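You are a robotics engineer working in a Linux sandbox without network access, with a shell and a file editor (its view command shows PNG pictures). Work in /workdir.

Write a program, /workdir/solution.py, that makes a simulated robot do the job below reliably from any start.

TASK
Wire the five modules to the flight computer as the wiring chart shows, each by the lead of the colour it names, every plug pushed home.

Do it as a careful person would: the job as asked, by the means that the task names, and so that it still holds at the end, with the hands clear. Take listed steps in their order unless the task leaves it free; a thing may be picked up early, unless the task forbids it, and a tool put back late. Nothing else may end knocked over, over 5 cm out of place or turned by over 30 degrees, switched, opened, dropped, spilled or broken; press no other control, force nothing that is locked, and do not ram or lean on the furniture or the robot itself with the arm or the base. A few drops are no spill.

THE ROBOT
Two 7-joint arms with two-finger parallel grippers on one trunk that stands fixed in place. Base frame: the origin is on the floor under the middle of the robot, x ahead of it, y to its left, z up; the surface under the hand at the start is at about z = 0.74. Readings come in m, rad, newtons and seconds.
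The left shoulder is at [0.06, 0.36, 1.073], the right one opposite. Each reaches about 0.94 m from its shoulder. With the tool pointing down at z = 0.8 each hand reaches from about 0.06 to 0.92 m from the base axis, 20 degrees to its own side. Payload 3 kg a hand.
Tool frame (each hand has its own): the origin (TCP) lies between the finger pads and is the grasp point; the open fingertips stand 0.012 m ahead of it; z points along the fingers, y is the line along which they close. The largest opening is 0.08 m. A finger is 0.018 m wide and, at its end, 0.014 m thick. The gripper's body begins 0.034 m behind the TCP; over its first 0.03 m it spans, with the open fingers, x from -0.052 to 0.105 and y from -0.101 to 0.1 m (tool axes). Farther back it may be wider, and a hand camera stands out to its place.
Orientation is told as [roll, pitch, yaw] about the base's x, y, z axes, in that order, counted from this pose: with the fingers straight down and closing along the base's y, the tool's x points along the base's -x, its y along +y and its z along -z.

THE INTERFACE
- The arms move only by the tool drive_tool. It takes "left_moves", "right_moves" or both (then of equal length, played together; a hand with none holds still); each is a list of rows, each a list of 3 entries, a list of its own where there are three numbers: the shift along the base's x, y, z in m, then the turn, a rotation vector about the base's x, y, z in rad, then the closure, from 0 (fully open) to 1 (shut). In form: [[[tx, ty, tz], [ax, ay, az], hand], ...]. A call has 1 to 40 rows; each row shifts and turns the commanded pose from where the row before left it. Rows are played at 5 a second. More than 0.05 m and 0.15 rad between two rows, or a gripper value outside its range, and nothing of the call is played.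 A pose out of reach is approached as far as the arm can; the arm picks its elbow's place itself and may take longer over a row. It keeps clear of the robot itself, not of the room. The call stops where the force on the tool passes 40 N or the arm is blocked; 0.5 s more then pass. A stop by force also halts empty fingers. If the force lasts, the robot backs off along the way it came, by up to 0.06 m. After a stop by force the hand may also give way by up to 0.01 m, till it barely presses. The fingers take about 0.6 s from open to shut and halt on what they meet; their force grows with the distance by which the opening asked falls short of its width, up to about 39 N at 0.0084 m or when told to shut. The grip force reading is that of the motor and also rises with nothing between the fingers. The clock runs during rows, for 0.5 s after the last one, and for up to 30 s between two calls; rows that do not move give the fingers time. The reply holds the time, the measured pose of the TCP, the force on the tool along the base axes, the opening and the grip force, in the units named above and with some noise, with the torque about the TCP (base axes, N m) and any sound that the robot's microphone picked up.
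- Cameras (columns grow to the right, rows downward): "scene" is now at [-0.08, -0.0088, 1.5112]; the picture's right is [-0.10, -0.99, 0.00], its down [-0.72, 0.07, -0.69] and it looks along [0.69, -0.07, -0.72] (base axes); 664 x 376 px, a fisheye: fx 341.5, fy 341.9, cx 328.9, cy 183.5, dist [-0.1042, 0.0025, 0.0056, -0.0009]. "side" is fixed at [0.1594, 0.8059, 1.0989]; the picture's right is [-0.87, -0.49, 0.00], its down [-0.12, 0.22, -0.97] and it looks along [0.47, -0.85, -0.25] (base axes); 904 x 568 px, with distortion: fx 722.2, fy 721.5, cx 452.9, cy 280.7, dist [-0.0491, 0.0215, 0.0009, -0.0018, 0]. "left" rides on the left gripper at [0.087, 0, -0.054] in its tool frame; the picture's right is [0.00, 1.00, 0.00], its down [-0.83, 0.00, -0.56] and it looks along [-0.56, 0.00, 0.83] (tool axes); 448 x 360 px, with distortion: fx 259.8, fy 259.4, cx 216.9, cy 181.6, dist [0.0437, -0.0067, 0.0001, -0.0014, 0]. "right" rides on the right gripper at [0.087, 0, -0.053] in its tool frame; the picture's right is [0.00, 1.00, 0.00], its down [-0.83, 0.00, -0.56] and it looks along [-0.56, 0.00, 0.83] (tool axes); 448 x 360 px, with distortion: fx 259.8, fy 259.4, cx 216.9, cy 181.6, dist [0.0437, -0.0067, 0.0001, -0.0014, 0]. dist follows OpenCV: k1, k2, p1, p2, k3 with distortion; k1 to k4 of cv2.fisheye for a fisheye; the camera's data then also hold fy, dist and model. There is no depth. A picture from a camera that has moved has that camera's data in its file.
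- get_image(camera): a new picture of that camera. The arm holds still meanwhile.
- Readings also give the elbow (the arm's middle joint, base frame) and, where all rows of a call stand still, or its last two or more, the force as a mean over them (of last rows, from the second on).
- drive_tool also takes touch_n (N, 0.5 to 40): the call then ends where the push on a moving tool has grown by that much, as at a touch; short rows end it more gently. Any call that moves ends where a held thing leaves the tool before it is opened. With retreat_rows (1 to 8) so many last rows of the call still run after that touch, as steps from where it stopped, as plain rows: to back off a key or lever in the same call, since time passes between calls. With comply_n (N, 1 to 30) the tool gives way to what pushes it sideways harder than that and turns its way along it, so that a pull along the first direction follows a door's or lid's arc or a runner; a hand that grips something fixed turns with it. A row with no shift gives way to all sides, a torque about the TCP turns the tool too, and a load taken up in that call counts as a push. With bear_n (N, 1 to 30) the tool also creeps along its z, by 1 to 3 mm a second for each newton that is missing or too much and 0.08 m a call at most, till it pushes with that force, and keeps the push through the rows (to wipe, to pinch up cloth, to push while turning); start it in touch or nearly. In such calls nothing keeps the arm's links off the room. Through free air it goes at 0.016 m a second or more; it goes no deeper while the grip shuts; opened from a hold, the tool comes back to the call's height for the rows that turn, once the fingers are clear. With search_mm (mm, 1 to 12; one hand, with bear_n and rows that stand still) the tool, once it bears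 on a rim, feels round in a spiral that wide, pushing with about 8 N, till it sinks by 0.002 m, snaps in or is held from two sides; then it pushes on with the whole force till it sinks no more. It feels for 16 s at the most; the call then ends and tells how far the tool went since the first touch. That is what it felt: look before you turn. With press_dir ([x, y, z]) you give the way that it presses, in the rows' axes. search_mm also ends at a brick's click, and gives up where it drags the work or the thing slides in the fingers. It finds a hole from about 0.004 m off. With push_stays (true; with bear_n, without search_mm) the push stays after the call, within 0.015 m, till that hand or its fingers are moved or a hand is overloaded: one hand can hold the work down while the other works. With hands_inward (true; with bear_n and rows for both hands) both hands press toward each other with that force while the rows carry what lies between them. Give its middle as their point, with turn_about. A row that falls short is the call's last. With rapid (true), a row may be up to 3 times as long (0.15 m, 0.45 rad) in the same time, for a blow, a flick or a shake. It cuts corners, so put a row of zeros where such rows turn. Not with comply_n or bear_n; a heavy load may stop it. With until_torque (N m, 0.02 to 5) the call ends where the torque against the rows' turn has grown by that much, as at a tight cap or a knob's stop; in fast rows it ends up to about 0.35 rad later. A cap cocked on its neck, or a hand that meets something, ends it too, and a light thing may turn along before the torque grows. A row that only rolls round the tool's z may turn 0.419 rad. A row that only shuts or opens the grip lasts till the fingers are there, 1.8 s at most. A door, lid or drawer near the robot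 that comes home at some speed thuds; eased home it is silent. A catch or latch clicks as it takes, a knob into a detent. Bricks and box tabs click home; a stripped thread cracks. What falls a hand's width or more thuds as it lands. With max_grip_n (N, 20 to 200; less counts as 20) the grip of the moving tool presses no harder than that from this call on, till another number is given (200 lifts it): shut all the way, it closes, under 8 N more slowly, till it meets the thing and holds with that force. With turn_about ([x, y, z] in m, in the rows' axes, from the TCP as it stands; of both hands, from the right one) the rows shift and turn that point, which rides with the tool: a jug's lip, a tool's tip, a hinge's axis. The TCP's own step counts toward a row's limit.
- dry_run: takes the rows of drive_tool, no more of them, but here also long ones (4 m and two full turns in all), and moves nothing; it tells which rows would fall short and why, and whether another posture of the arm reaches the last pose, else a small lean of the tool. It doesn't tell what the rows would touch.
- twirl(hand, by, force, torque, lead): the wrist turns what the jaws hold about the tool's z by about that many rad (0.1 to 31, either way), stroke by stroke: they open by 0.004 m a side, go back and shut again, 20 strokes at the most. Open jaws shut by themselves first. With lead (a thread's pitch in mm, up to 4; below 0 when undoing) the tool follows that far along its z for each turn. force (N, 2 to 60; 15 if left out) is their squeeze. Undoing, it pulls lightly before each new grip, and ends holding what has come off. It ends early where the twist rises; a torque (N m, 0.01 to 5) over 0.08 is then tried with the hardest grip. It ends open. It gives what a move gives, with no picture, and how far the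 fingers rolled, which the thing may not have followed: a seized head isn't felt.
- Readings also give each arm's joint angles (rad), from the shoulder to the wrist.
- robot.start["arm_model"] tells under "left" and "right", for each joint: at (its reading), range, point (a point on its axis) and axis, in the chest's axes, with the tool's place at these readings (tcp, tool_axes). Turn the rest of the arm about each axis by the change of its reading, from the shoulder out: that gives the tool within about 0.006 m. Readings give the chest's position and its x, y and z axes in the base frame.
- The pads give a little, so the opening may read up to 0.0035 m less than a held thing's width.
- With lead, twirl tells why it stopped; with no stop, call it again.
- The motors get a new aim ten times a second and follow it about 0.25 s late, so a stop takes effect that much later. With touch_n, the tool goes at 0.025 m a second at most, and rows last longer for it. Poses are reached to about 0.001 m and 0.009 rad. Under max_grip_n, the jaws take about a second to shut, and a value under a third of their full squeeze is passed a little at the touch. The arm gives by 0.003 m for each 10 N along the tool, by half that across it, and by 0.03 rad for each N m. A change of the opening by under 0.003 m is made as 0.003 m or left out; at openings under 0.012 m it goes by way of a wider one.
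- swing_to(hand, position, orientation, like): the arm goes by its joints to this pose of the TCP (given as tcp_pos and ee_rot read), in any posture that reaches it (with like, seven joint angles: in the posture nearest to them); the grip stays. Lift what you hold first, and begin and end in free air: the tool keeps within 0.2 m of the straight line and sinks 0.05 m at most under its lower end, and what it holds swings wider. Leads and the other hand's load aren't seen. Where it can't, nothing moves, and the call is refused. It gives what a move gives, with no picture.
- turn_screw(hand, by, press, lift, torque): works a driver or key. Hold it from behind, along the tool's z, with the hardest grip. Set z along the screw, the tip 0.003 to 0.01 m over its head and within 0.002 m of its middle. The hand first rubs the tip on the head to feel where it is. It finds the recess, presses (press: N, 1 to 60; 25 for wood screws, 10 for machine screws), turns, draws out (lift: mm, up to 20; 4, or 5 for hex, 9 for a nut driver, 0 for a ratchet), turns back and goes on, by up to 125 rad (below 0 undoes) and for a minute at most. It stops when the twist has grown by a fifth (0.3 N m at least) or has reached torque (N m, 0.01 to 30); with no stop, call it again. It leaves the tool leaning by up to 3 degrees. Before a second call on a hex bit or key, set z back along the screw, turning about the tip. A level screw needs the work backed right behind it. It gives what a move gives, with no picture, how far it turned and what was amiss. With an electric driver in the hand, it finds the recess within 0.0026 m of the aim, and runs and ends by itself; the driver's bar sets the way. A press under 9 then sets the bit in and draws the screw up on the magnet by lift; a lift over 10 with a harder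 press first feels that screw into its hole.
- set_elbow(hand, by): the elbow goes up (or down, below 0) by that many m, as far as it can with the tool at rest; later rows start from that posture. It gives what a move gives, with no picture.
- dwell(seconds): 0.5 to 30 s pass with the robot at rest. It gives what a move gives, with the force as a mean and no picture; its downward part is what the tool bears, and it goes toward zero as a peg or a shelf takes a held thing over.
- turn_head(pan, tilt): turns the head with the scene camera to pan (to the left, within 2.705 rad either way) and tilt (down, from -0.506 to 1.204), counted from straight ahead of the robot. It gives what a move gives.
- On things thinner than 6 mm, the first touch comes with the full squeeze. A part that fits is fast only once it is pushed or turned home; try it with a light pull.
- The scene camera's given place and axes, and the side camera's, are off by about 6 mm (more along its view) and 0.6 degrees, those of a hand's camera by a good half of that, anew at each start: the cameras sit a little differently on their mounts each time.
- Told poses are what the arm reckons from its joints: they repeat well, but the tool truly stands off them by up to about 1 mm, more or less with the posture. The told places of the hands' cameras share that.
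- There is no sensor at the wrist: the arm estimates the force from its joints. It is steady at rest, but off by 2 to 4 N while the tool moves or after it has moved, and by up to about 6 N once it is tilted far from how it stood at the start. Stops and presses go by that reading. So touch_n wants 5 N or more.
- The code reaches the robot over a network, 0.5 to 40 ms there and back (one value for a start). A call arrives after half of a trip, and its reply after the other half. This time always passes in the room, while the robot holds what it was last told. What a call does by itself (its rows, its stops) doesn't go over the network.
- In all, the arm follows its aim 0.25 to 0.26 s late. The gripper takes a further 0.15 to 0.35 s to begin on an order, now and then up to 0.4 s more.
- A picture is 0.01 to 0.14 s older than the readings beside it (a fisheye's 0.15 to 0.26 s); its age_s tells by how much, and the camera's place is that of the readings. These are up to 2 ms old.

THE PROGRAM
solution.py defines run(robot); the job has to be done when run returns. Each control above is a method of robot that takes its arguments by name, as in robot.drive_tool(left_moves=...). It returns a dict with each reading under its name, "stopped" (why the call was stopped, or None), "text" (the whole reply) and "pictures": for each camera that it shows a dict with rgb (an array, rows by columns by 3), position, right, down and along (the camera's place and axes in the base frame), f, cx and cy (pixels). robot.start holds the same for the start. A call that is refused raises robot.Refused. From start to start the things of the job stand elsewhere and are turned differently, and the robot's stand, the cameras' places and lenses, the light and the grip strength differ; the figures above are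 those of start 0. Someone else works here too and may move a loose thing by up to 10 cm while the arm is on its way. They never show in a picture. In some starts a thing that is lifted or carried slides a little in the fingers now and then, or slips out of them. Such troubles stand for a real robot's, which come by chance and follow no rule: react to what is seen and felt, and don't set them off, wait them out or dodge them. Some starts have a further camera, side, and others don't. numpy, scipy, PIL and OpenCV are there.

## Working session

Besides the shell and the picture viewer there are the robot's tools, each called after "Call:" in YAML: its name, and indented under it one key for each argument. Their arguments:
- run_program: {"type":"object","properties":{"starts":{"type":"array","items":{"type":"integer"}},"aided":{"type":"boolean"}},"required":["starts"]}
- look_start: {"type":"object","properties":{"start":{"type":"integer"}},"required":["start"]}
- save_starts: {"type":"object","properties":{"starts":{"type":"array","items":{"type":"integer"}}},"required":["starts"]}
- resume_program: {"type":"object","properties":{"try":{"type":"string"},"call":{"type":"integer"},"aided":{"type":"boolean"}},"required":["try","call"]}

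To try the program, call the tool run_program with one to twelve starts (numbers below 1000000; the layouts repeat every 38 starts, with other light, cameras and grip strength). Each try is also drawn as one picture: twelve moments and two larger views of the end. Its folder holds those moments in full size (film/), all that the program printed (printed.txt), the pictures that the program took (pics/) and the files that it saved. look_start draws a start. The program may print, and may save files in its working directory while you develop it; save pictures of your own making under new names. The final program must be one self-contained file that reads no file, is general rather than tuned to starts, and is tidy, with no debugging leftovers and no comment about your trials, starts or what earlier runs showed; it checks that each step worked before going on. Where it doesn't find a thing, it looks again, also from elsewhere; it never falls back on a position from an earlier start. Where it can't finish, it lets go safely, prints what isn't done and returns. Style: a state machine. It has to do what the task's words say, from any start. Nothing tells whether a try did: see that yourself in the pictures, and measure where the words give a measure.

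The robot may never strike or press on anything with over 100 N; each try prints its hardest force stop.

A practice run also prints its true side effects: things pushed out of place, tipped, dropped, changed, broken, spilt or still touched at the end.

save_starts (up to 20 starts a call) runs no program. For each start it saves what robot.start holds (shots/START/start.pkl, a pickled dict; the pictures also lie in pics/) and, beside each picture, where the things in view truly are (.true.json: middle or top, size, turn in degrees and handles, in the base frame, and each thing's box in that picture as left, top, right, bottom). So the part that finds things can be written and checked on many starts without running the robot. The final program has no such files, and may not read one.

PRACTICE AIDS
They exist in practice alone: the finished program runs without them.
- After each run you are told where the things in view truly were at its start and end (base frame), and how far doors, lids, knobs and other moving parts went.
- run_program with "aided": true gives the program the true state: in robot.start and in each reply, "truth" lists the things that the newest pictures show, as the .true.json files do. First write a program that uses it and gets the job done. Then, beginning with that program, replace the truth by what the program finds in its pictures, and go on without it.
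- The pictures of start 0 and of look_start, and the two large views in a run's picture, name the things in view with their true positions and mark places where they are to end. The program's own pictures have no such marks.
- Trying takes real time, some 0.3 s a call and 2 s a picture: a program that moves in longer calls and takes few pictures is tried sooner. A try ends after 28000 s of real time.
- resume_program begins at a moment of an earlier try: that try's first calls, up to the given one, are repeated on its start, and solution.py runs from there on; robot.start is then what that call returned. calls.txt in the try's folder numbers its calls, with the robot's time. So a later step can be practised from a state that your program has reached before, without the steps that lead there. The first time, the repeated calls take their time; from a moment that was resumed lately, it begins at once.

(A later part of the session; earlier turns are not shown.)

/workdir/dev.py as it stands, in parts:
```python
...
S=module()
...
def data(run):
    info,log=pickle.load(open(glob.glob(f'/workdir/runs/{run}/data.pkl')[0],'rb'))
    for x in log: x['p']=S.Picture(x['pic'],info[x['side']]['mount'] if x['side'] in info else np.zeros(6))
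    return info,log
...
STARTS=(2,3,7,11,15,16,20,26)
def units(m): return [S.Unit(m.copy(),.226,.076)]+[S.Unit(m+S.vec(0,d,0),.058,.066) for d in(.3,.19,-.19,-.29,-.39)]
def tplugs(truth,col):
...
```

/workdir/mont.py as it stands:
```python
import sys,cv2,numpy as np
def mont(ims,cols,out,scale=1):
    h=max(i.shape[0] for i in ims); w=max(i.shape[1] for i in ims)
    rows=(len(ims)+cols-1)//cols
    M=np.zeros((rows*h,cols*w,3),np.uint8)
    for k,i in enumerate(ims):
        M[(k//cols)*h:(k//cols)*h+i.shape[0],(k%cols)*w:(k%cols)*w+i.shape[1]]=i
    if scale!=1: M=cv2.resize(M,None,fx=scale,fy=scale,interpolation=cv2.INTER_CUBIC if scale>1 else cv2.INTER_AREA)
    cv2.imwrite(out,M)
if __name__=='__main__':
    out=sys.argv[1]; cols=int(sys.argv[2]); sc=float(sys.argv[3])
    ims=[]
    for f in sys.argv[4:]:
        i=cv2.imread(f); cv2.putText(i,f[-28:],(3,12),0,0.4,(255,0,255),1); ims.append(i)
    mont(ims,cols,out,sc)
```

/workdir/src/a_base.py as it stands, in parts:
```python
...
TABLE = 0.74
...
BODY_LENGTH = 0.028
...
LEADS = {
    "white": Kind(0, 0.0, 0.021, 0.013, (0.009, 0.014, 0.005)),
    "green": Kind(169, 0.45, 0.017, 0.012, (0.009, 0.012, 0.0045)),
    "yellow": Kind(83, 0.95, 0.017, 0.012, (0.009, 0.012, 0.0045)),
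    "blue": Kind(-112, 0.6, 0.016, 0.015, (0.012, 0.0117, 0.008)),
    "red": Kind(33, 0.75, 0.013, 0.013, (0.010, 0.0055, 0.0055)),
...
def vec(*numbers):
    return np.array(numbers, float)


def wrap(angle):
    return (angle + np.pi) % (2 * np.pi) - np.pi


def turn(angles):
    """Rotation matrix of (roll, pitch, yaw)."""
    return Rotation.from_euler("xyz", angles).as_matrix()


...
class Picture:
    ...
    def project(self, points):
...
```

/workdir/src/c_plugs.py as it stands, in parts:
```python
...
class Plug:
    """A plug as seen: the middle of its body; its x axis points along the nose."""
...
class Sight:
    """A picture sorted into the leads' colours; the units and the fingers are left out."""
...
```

View /workdir/v/a.png

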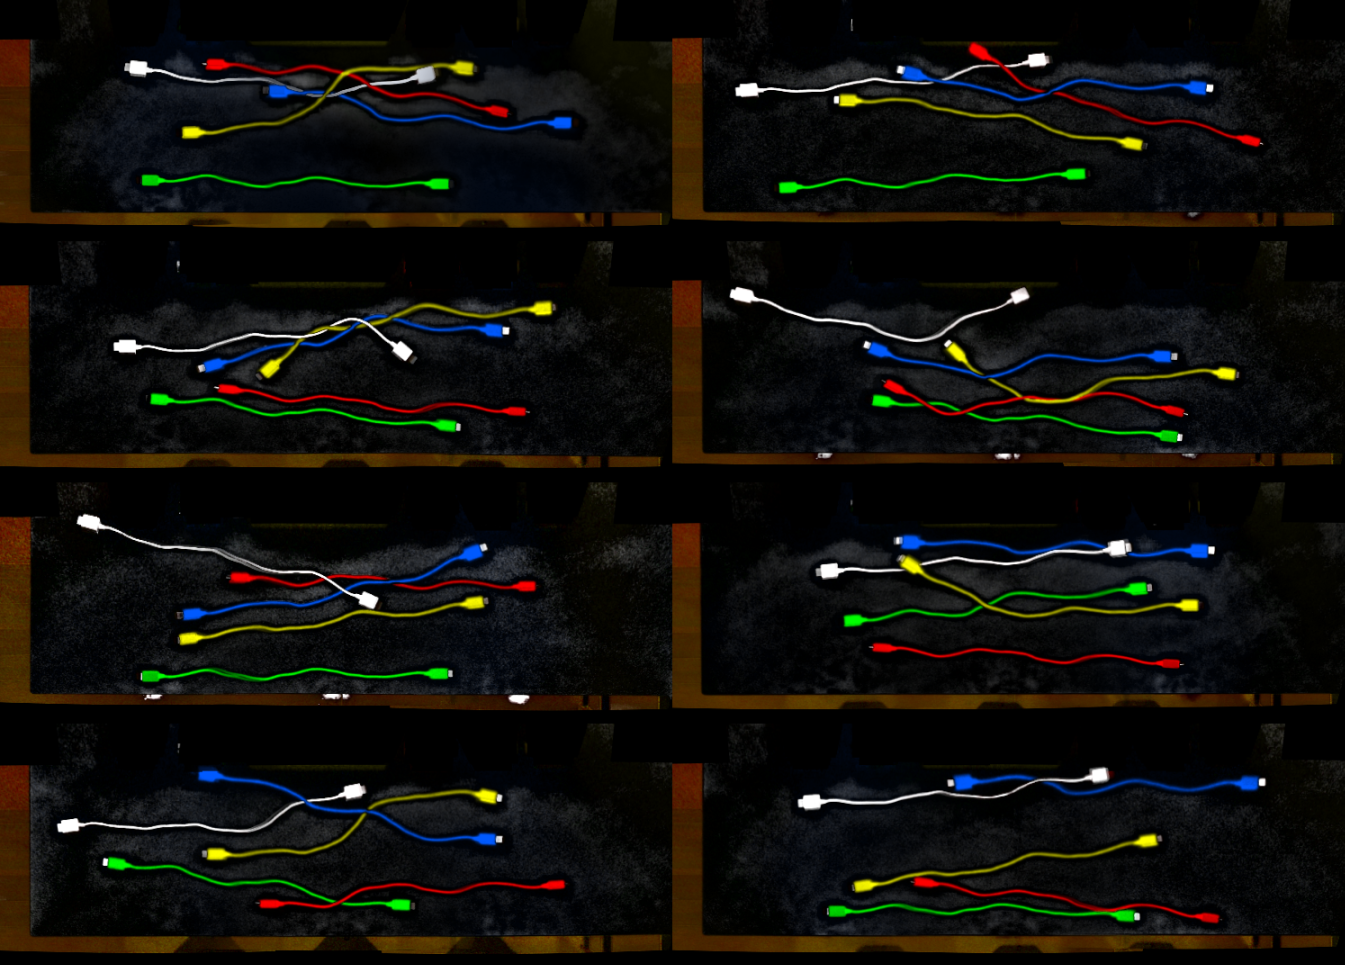

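```bash
cd /workdir && cat >> src/c_plugs.py <<'E'


BOX_CORNERS = np.array(list(itertools.product((-0.5, 0.5), repeat=3)))
BOX_EDGES = np.array([pair for pair in itertools.combinations(range(8), 2)
                      if np.sum(BOX_CORNERS[pair[0]] != BOX_CORNERS[pair[1]]) == 1])
EDGE_FACES = np.sign(BOX_CORNERS[BOX_EDGES].sum(1))


def box_edges(picture, slopes, centres, axes, size):
    """For many poses of a box: per edge, the picture's slope inward and if it is on the outline."""
    corners = picture.project(centres[:, None] + np.einsum("nij,kj->nki", axes, BOX_CORNERS * size))
    eye = np.einsum("nij,ni->nj", axes, picture.place - centres)
    outline = np.sum(eye[:, None] * EDGE_FACES > size / 2, 2) == 1
    first, last = corners[:, BOX_EDGES[:, 0]], corners[:, BOX_EDGES[:, 1]]
    normal = (last - first)[..., ::-1] * (1, -1)
    normal *= np.sign(np.sum(normal * (corners.mean(1, keepdims=True) - first), 2, keepdims=True))
    along = np.linspace(0.1, 0.9, 7)[:, None]
    pixels = np.float32(first[:, :, None] + along * (last - first)[:, :, None]).reshape(len(axes), -1, 2)
    slope = cv2.remap(slopes, pixels, None, cv2.INTER_LINEAR).reshape(len(axes), 12, 7, 2)
    length = np.linalg.norm(normal, axis=2)
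    inward = np.einsum("nekd,ned->nek", slope, normal / np.maximum(length, 1e-6)[..., None])
    return inward, outline, length


def slopes_of(layer, blur):
    """The picture's gradient, scaled so that a sharp step of 1 gives about 1."""
    smooth = cv2.GaussianBlur(np.float32(layer), (0, 0), blur)
    return np.dstack(np.gradient(smooth)[::-1]) * np.float32(2.5 * np.hypot(blur, 1))


def outline_scorer(sights, colour, on_side, blur):
    """A function that tells for many poses how well a plug's outline fits the pictures (0 to 1)."""
    kind = LEADS[colour]
    order = [0, 2, 1] if on_side else [0, 1, 2]
    body, nose = vec(BODY_LENGTH, kind.width, kind.height)[order] - 0.0005, np.array(kind.nose)[order]
    views = [(sight.picture, slopes_of(sight.grey, blur),
              slopes_of(sight.layers[colour] if kind.chroma else sight.pale / 0.35, blur))
             for sight in sights]
    on_top = EDGE_FACES[:, 2] > 0

    def score(centres, axes):
        total = 0.0
        for picture, grey_slopes, own_slopes in views:
            inward, outline, length = box_edges(picture, own_slopes, centres, axes, body)
            weight = length * (outline if kind.chroma else np.maximum(0.5 * outline, on_top))
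            total += np.sum(np.tanh(1.2 * inward).mean(2) * weight, 1) / weight.sum(1)
            nose_centres = centres + axes[:, :, 0] * (BODY_LENGTH + nose[0]) / 2
            inward, outline, length = box_edges(picture, grey_slopes, nose_centres, axes, nose)
            weight = length * outline * (EDGE_FACES[:, 0] >= 0)
            total += 0.25 * np.sum(abs(np.tanh(4 * inward).mean(2)) * weight, 1) / weight.sum(1)
        return total / len(views)

    return score


def search(scorers, start, spread):
    """Cross-entropy search, with one scorer after the other; gives (best, its score)."""
    random = np.random.default_rng(0)
    mean, covariance = np.array(start, float), np.diag(np.square(spread))
    for scorer in scorers:
        for _ in range(5):
            trials = random.multivariate_normal(mean, covariance, 300, method="cholesky")
            best = trials[np.argsort(scorer(trials))[-40:]]
            covariance = 0.7 * np.cov((best - mean).T, bias=True) + 0.3 * covariance \
                + 0.5 * np.outer(best.mean(0) - mean, best.mean(0) - mean)
            mean = best.mean(0)
    return mean, float(scorers[-1](mean[None])[0])


def fit_plug(sights, guess):
    """A plug's pose on the table from close views, lying flat or on its side."""
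    kind, fits = guess.kind, []
    for on_side in (False, True):
        size = vec(BODY_LENGTH, kind.width, kind.height)[[0, 2, 1] if on_side else [0, 1, 2]]

        def resting(outline, size=size):
            def score(poses):
                axes = turn(poses[:, 3:])
                gap = poses[:, 2] - abs(axes[:, 2]) @ size / 2 - TABLE
                lift = poses[:, 2] - size[2] / 2 - TABLE
                return outline(poses[:, :3], axes) - 20 * np.maximum(-gap - 0.0007, 0) - 3 * abs(lift)
            return score

        scorers = [resting(outline_scorer(sights, guess.colour, on_side, blur)) for blur in (2.5, 1.4, 0.7)]
        start = np.r_[guess.centre[:2], TABLE + size[2] / 2 + 0.001, 0, 0, guess.heading]
        pose, score = search(scorers, start, (0.003, 0.003, 0.003, 0.12, 0.1, 0.15))
        fits.append(Plug(guess.colour, pose[:3], pose[3:] + vec(on_side * np.pi / 2, 0, 0), score))
    guess.fits = fits
    return max(fits, key=lambda plug: plug.score - 0.02 * plug.on_side)
E
cat > /tmp/t.py <<'E'
from dev import *
import itertools
for s in STARTS:
    info,log=data(f'018_start{s}')
    m=info['left']['middle']; U=units(m)
    cl=[x for x in log if x['tag'].startswith('close')]
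    for k in range(0,len(cl),3):
        g=cl[k:k+3]; col=g[0]['tag'].split()[1]
        c,h,t=min(tplugs(g[0]['truth']+g[1]['truth']+g[2]['truth'],col),key=lambda t:np.linalg.norm(t[0]-g[1]['p'].place-[.087,0,0]))
        t0=time.time()
        G=S.Plug(col,c+np.random.randn(3)*.003,S.vec(0,0,h+np.random.randn()*.1))
        P=S.fit_plug([S.Sight(x['p'],U) for x in g],G)
        e=S.turn((0,0,h)).T@(P.centre-c)*1e3
        print(f"{s:2d} {col[0]} sc {G.fits[0].score:.2f} {G.fits[1].score:.2f} e {e[0]:4.1f} {e[1]:4.1f} z {(P.centre[2]-.74-P.kind.height/2)*1e3:4.1f} rpy {np.degrees(P.angles[0]):3.0f} {np.degrees(P.angles[1]):3.0f} {np.degrees(S.wrap(P.angles[2]-h)):3.0f} | {t['tilt']} {round((t['foot_top_z'][1]-.74-P.kind.height)*1e3)}")
print(time.time()-t0)
E
python3 - < /tmp/t.py | paste - -
```

```text
 2 w sc 1.00 0.55 e  0.4  0.5 z -0.4 rpy  -2   0  -1 | 90 0	 2 b sc 0.75 0.68 e -1.7 -0.2 z -0.2 rpy  -4   0  -1 | 90 0
 2 r sc 0.76 0.76 e  0.3 -0.2 z -0.2 rpy  -2   1   1 | 90 0	 2 w sc 0.94 0.59 e  0.3 -0.7 z  0.1 rpy   5   0   1 | 90 0
 2 b sc 0.73 0.70 e -1.8  0.1 z -0.1 rpy   4   0  -0 | 90 0	 2 y sc 0.70 0.61 e  0.3 -0.2 z  0.4 rpy   1  -4  -1 | 90 0
 3 w sc 0.96 0.55 e  0.8 -0.6 z  0.1 rpy  -3  -0  -1 | 90 0	 3 b sc 0.72 0.69 e -1.5 -0.3 z -0.1 rpy  -4  -0  -1 | 90 0
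 3 r sc 0.71 0.71 e  0.7 -0.2 z  1.3 rpy  -4   7  -1 | 88 1	 3 w sc 0.98 0.62 e -0.6  0.5 z -0.1 rpy   1   2   1 | 90 0
 3 b sc 0.76 0.71 e -2.5  0.8 z  0.2 rpy   6   0   0 | 90 0	 3 r sc 0.73 0.73 e -0.6  0.5 z  0.0 rpy   3  -1  -0 | 90 0
 7 w sc 0.96 0.56 e  0.1 -0.4 z -0.6 rpy  -1   0   0 | 90 0	 7 b sc 0.74 0.67 e -1.8 -0.3 z -0.3 rpy  -2   0  -0 | 90 0
 7 y sc 0.70 0.59 e -0.2 -0.2 z  0.7 rpy  -9  -0  -0 | 89 1	 7 w sc 0.68 0.39 e -1.2 -4.0 z -0.3 rpy   3   1  -1 | 86 3
 7 b sc 0.57 0.56 e -5.3 -2.8 z  1.4 rpy   7   5   0 | 90 0	 7 y sc 0.53 0.47 e -2.8 -2.0 z -0.4 rpy   0   1  -0 | 90 0
11 w sc 0.97 0.60 e  0.4 -0.4 z -0.0 rpy  -3   1  -1 | 90 0	11 b sc 0.67 0.64 e -1.1 -0.7 z -0.2 rpy  -3   0  -1 | 90 0
11 y sc 0.75 0.57 e -0.2 -0.7 z  0.6 rpy  -9  -0  -0 | 90 0	11 w sc 0.97 0.81 e  0.7  0.1 z  0.0 rpy   3   1   0 | 90 0
11 b sc 0.70 0.65 e -2.2  0.5 z  0.2 rpy   6   0   0 | 90 0	11 y sc 0.73 0.62 e -0.3 -0.3 z  0.7 rpy   6  -2   1 | 90 0
15 w sc 0.98 0.57 e -0.0 -0.9 z  0.4 rpy  -2   2  -1 | 90 0	15 b sc 0.74 0.68 e -2.9 -0.4 z  0.3 rpy  -7   0  -1 | 90 0
15 r sc 0.74 0.74 e -0.3 -0.7 z  0.8 rpy  -7  -0   1 | 90 0	15 w sc 0.89 0.48 e  0.3 -0.2 z  0.0 rpy   2   1   1 | 90 0
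15 b sc 0.62 0.61 e -2.8  1.2 z  0.0 rpy  -3  -1  -0 | 90 0	15 r sc 0.65 0.65 e -1.0 -0.5 z  1.0 rpy   1  -6  -3 | 90 0
16 w sc 0.87 0.51 e  0.1  0.6 z -0.4 rpy  -2  -0  -1 | 90 0	16 b sc 0.65 0.60 e -2.0 -0.4 z -0.2 rpy  -6   0  -1 | 90 0
16 y sc 0.73 0.57 e -0.2 -0.4 z  3.0 rpy  -3   1  -0 | 89 4	16 w sc 0.97 0.61 e  1.2  1.3 z  1.0 rpy   6  -0   0 | 93 6
16 b sc 0.73 0.67 e -2.6  1.1 z -2.1 rpy   1   0   1 | 90 0	16 g sc 0.68 0.55 e  0.0  0.3 z -0.8 rpy   4   0   1 | 90 0
20 w sc 0.96 0.58 e  0.2  1.1 z  1.1 rpy  -0   1  -1 | 90 0	20 b sc 0.70 0.67 e -0.5 -0.3 z  0.2 rpy  -2   3   0 | 90 0
20 y sc 0.74 0.63 e -0.6  0.7 z  1.5 rpy  -6   6  -2 | 90 0	20 w sc 0.98 0.64 e -0.2 -0.6 z  0.7 rpy   4   3   1 | 90 0
20 b sc 0.75 0.69 e -1.4 -0.6 z  0.8 rpy   7  -1   0 | 90 0	20 y sc 0.72 0.64 e -0.3  0.0 z  1.7 rpy   7  -5  -0 | 90 0
26 w sc 0.96 0.88 e -0.3 -0.4 z  0.9 rpy  -2   0  -2 | 90 0	26 b sc 0.72 0.68 e -1.9 -0.5 z  0.3 rpy  -4  -1   1 | 90 0
26 r sc 0.74 0.74 e -1.0 -0.2 z  2.3 rpy  -4   7  -3 | 90 0	26 w sc 0.96 0.96 e  0.1  1.2 z  1.1 rpy   5   2   2 | 90 0
26 b sc 0.70 0.68 e -2.0  1.2 z  0.5 rpy   5  -1   0 | 90 0	26 y sc 0.70 0.62 e  0.1  1.7 z  0.0 rpy   4  -0   0 | 90 0
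0.28230834007263184	
```

```bash
cd /workdir && ls runs/017* | head -12; ls -d runs/* | tr '\n' ' '; for f in runs/01[2-7]*/; do ls $f | grep -i "\.py" ; done | sort | uniq -c; f=$(ls -d runs/017* | head -1); sed -n '/^def run/,$p' $f/*.py | cut -c1-230 | head -60; head -c 1200 $f/calls.txt
```

```text
calls.txt
film
film.png
pics
printed.txt
solution.py
runs/003_start0 runs/004_start0 runs/005_start0 runs/006_start0 runs/007_start0 runs/008_start0 runs/009_start0 runs/009_start19 runs/009_start2 runs/009_start9 runs/010_start0 runs/011_start0 runs/012_start0 runs/013_start13 runs/014_start13 runs/015_start13 runs/016_start13 runs/017_start13 runs/018_start11 runs/018_start15 runs/018_start16 runs/018_start2 runs/018_start20 runs/018_start26 runs/018_start3 runs/018_start7       6 solution.py
def run(robot):
    H={'left':Hand(robot,'left'),'right':Hand(robot,'right')}
    first=robot.start
    for side,k,col in(('left',0,'yellow'),('right',1,'yellow'),('left',0,'blue')):
      L=H[side]; c=np.array(plugs(first,col)[k]['centre'])
      if col=='blue':
          p=c+[.017,0,0];L.go([p[0],p[1],.81],[0,-.3,0],0); L.go([p[0],p[1],.7597],step=.004,touch_n=5); L.by([-.06,0,0],step=.008); L.by([.01,0,.04]); c=c-[.06,0,0]
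      for h0,rise,nrow,sg in((.012,1.0,12,-1),(.010,1.4,12,1),(.008,1.4,12,-1),(.012,1.0,3,1),(.010,1.4,3,-1),(.012,1.,2,1)):
            o=see(robot,L,c); t=near(o,col,c); c=np.array(t['centre']); a=heading(o,col,t); print(col,sh(t),round(np.degrees(a)),'->',h0,rise,nrow,sg)
            yaw=(a+np.pi)%np.pi-np.pi/2; n=sg*np.array([np.cos(yaw),np.sin(yaw),0]); top=t['foot_top_z'][1]
            w=(29 if col=='yellow' else 31)/1000-(top-.74)
            p=c-n*(w/2+.009+.002); L.go([p[0],p[1],.80],[0,0,yaw],0); L.go([p[0],p[1],.7523+h0],step=.01); L.go([p[0],p[1],.7523+h0]); L.by(n*.002)
            r=np.hypot(w,h0); th=np.linspace(0,np.radians(80),nrow+1)-np.arctan2(w,h0); P=n*r*np.sin(th)[:,None]+np.array([0,0,r*rise])*np.cos(np.minimum(th,0))[:,None]
            L.read(robot.drive_tool(**{side+'_moves':[[d.tolist(),[0,0,0],1] for d in np.diff(P,axis=0)]}))
            L.by([0,0,.04])
      o=see(robot,L,c); print(col,sh(near(o,col,c)))
      L.go([.45,.4*(1-2*k),1.0],[0,0,0])
1 1.8 s drive_tool
2 1.8 s get_image
3 3.3 s drive_tool
4 4.6 s drive_tool
5 5.4 s drive_tool
6 6.1 s drive_tool
7 9.1 s drive_tool
8 10.0 s drive_tool
9 11.5 s drive_tool
10 11.5 s get_image
11 13.0 s drive_tool
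12 14.3 s drive_tool
13 15.1 s drive_tool
14 15.8 s drive_tool
15 18.8 s drive_tool
16 19.7 s drive_tool
17 21.1 s drive_tool
18 21.2 s get_image
19 22.6 s drive_tool
20 24.0 s drive_tool
21 24.7 s drive_tool
22 25.5 s drive_tool
23 28.4 s drive_tool
24 29.4 s drive_tool
25 30.6 s drive_tool
26 30.7 s get_image
27 32.1 s drive_tool
28 33.5 s drive_tool
29 34.2 s drive_tool
30 35.0 s drive_tool
31 36.1 s drive_tool
32 37.1 s drive_tool
33 38.0 s drive_tool
34 38.0 s get_image
35 39.5 s drive_tool
36 40.9 s drive_tool
37 41.6 s drive_tool
38 42.3 s drive_tool
39 43.5 s drive_tool
40 44.4 s drive_tool
41 45.7 s drive_tool
42 45.7 s get_image
43 47.2 s drive_tool
44 48.5 s drive_tool
45 49.3 s drive_tool
46 50.0 s drive_tool
47 51.0 s drive_tool
48 51.9 s drive_tool
49 53.4 s drive_tool
50 53.4 s get_image
51 55.4 s drive_tool
52 57.1 s drive_tool
53 57.1 s get_image
54 59.0 s drive_tool
55 60.3 s drive_tool
56 61.0 s drive_tool
57 61.8 s drive_tool
58 64.7 s drive_tool
59 65.
```

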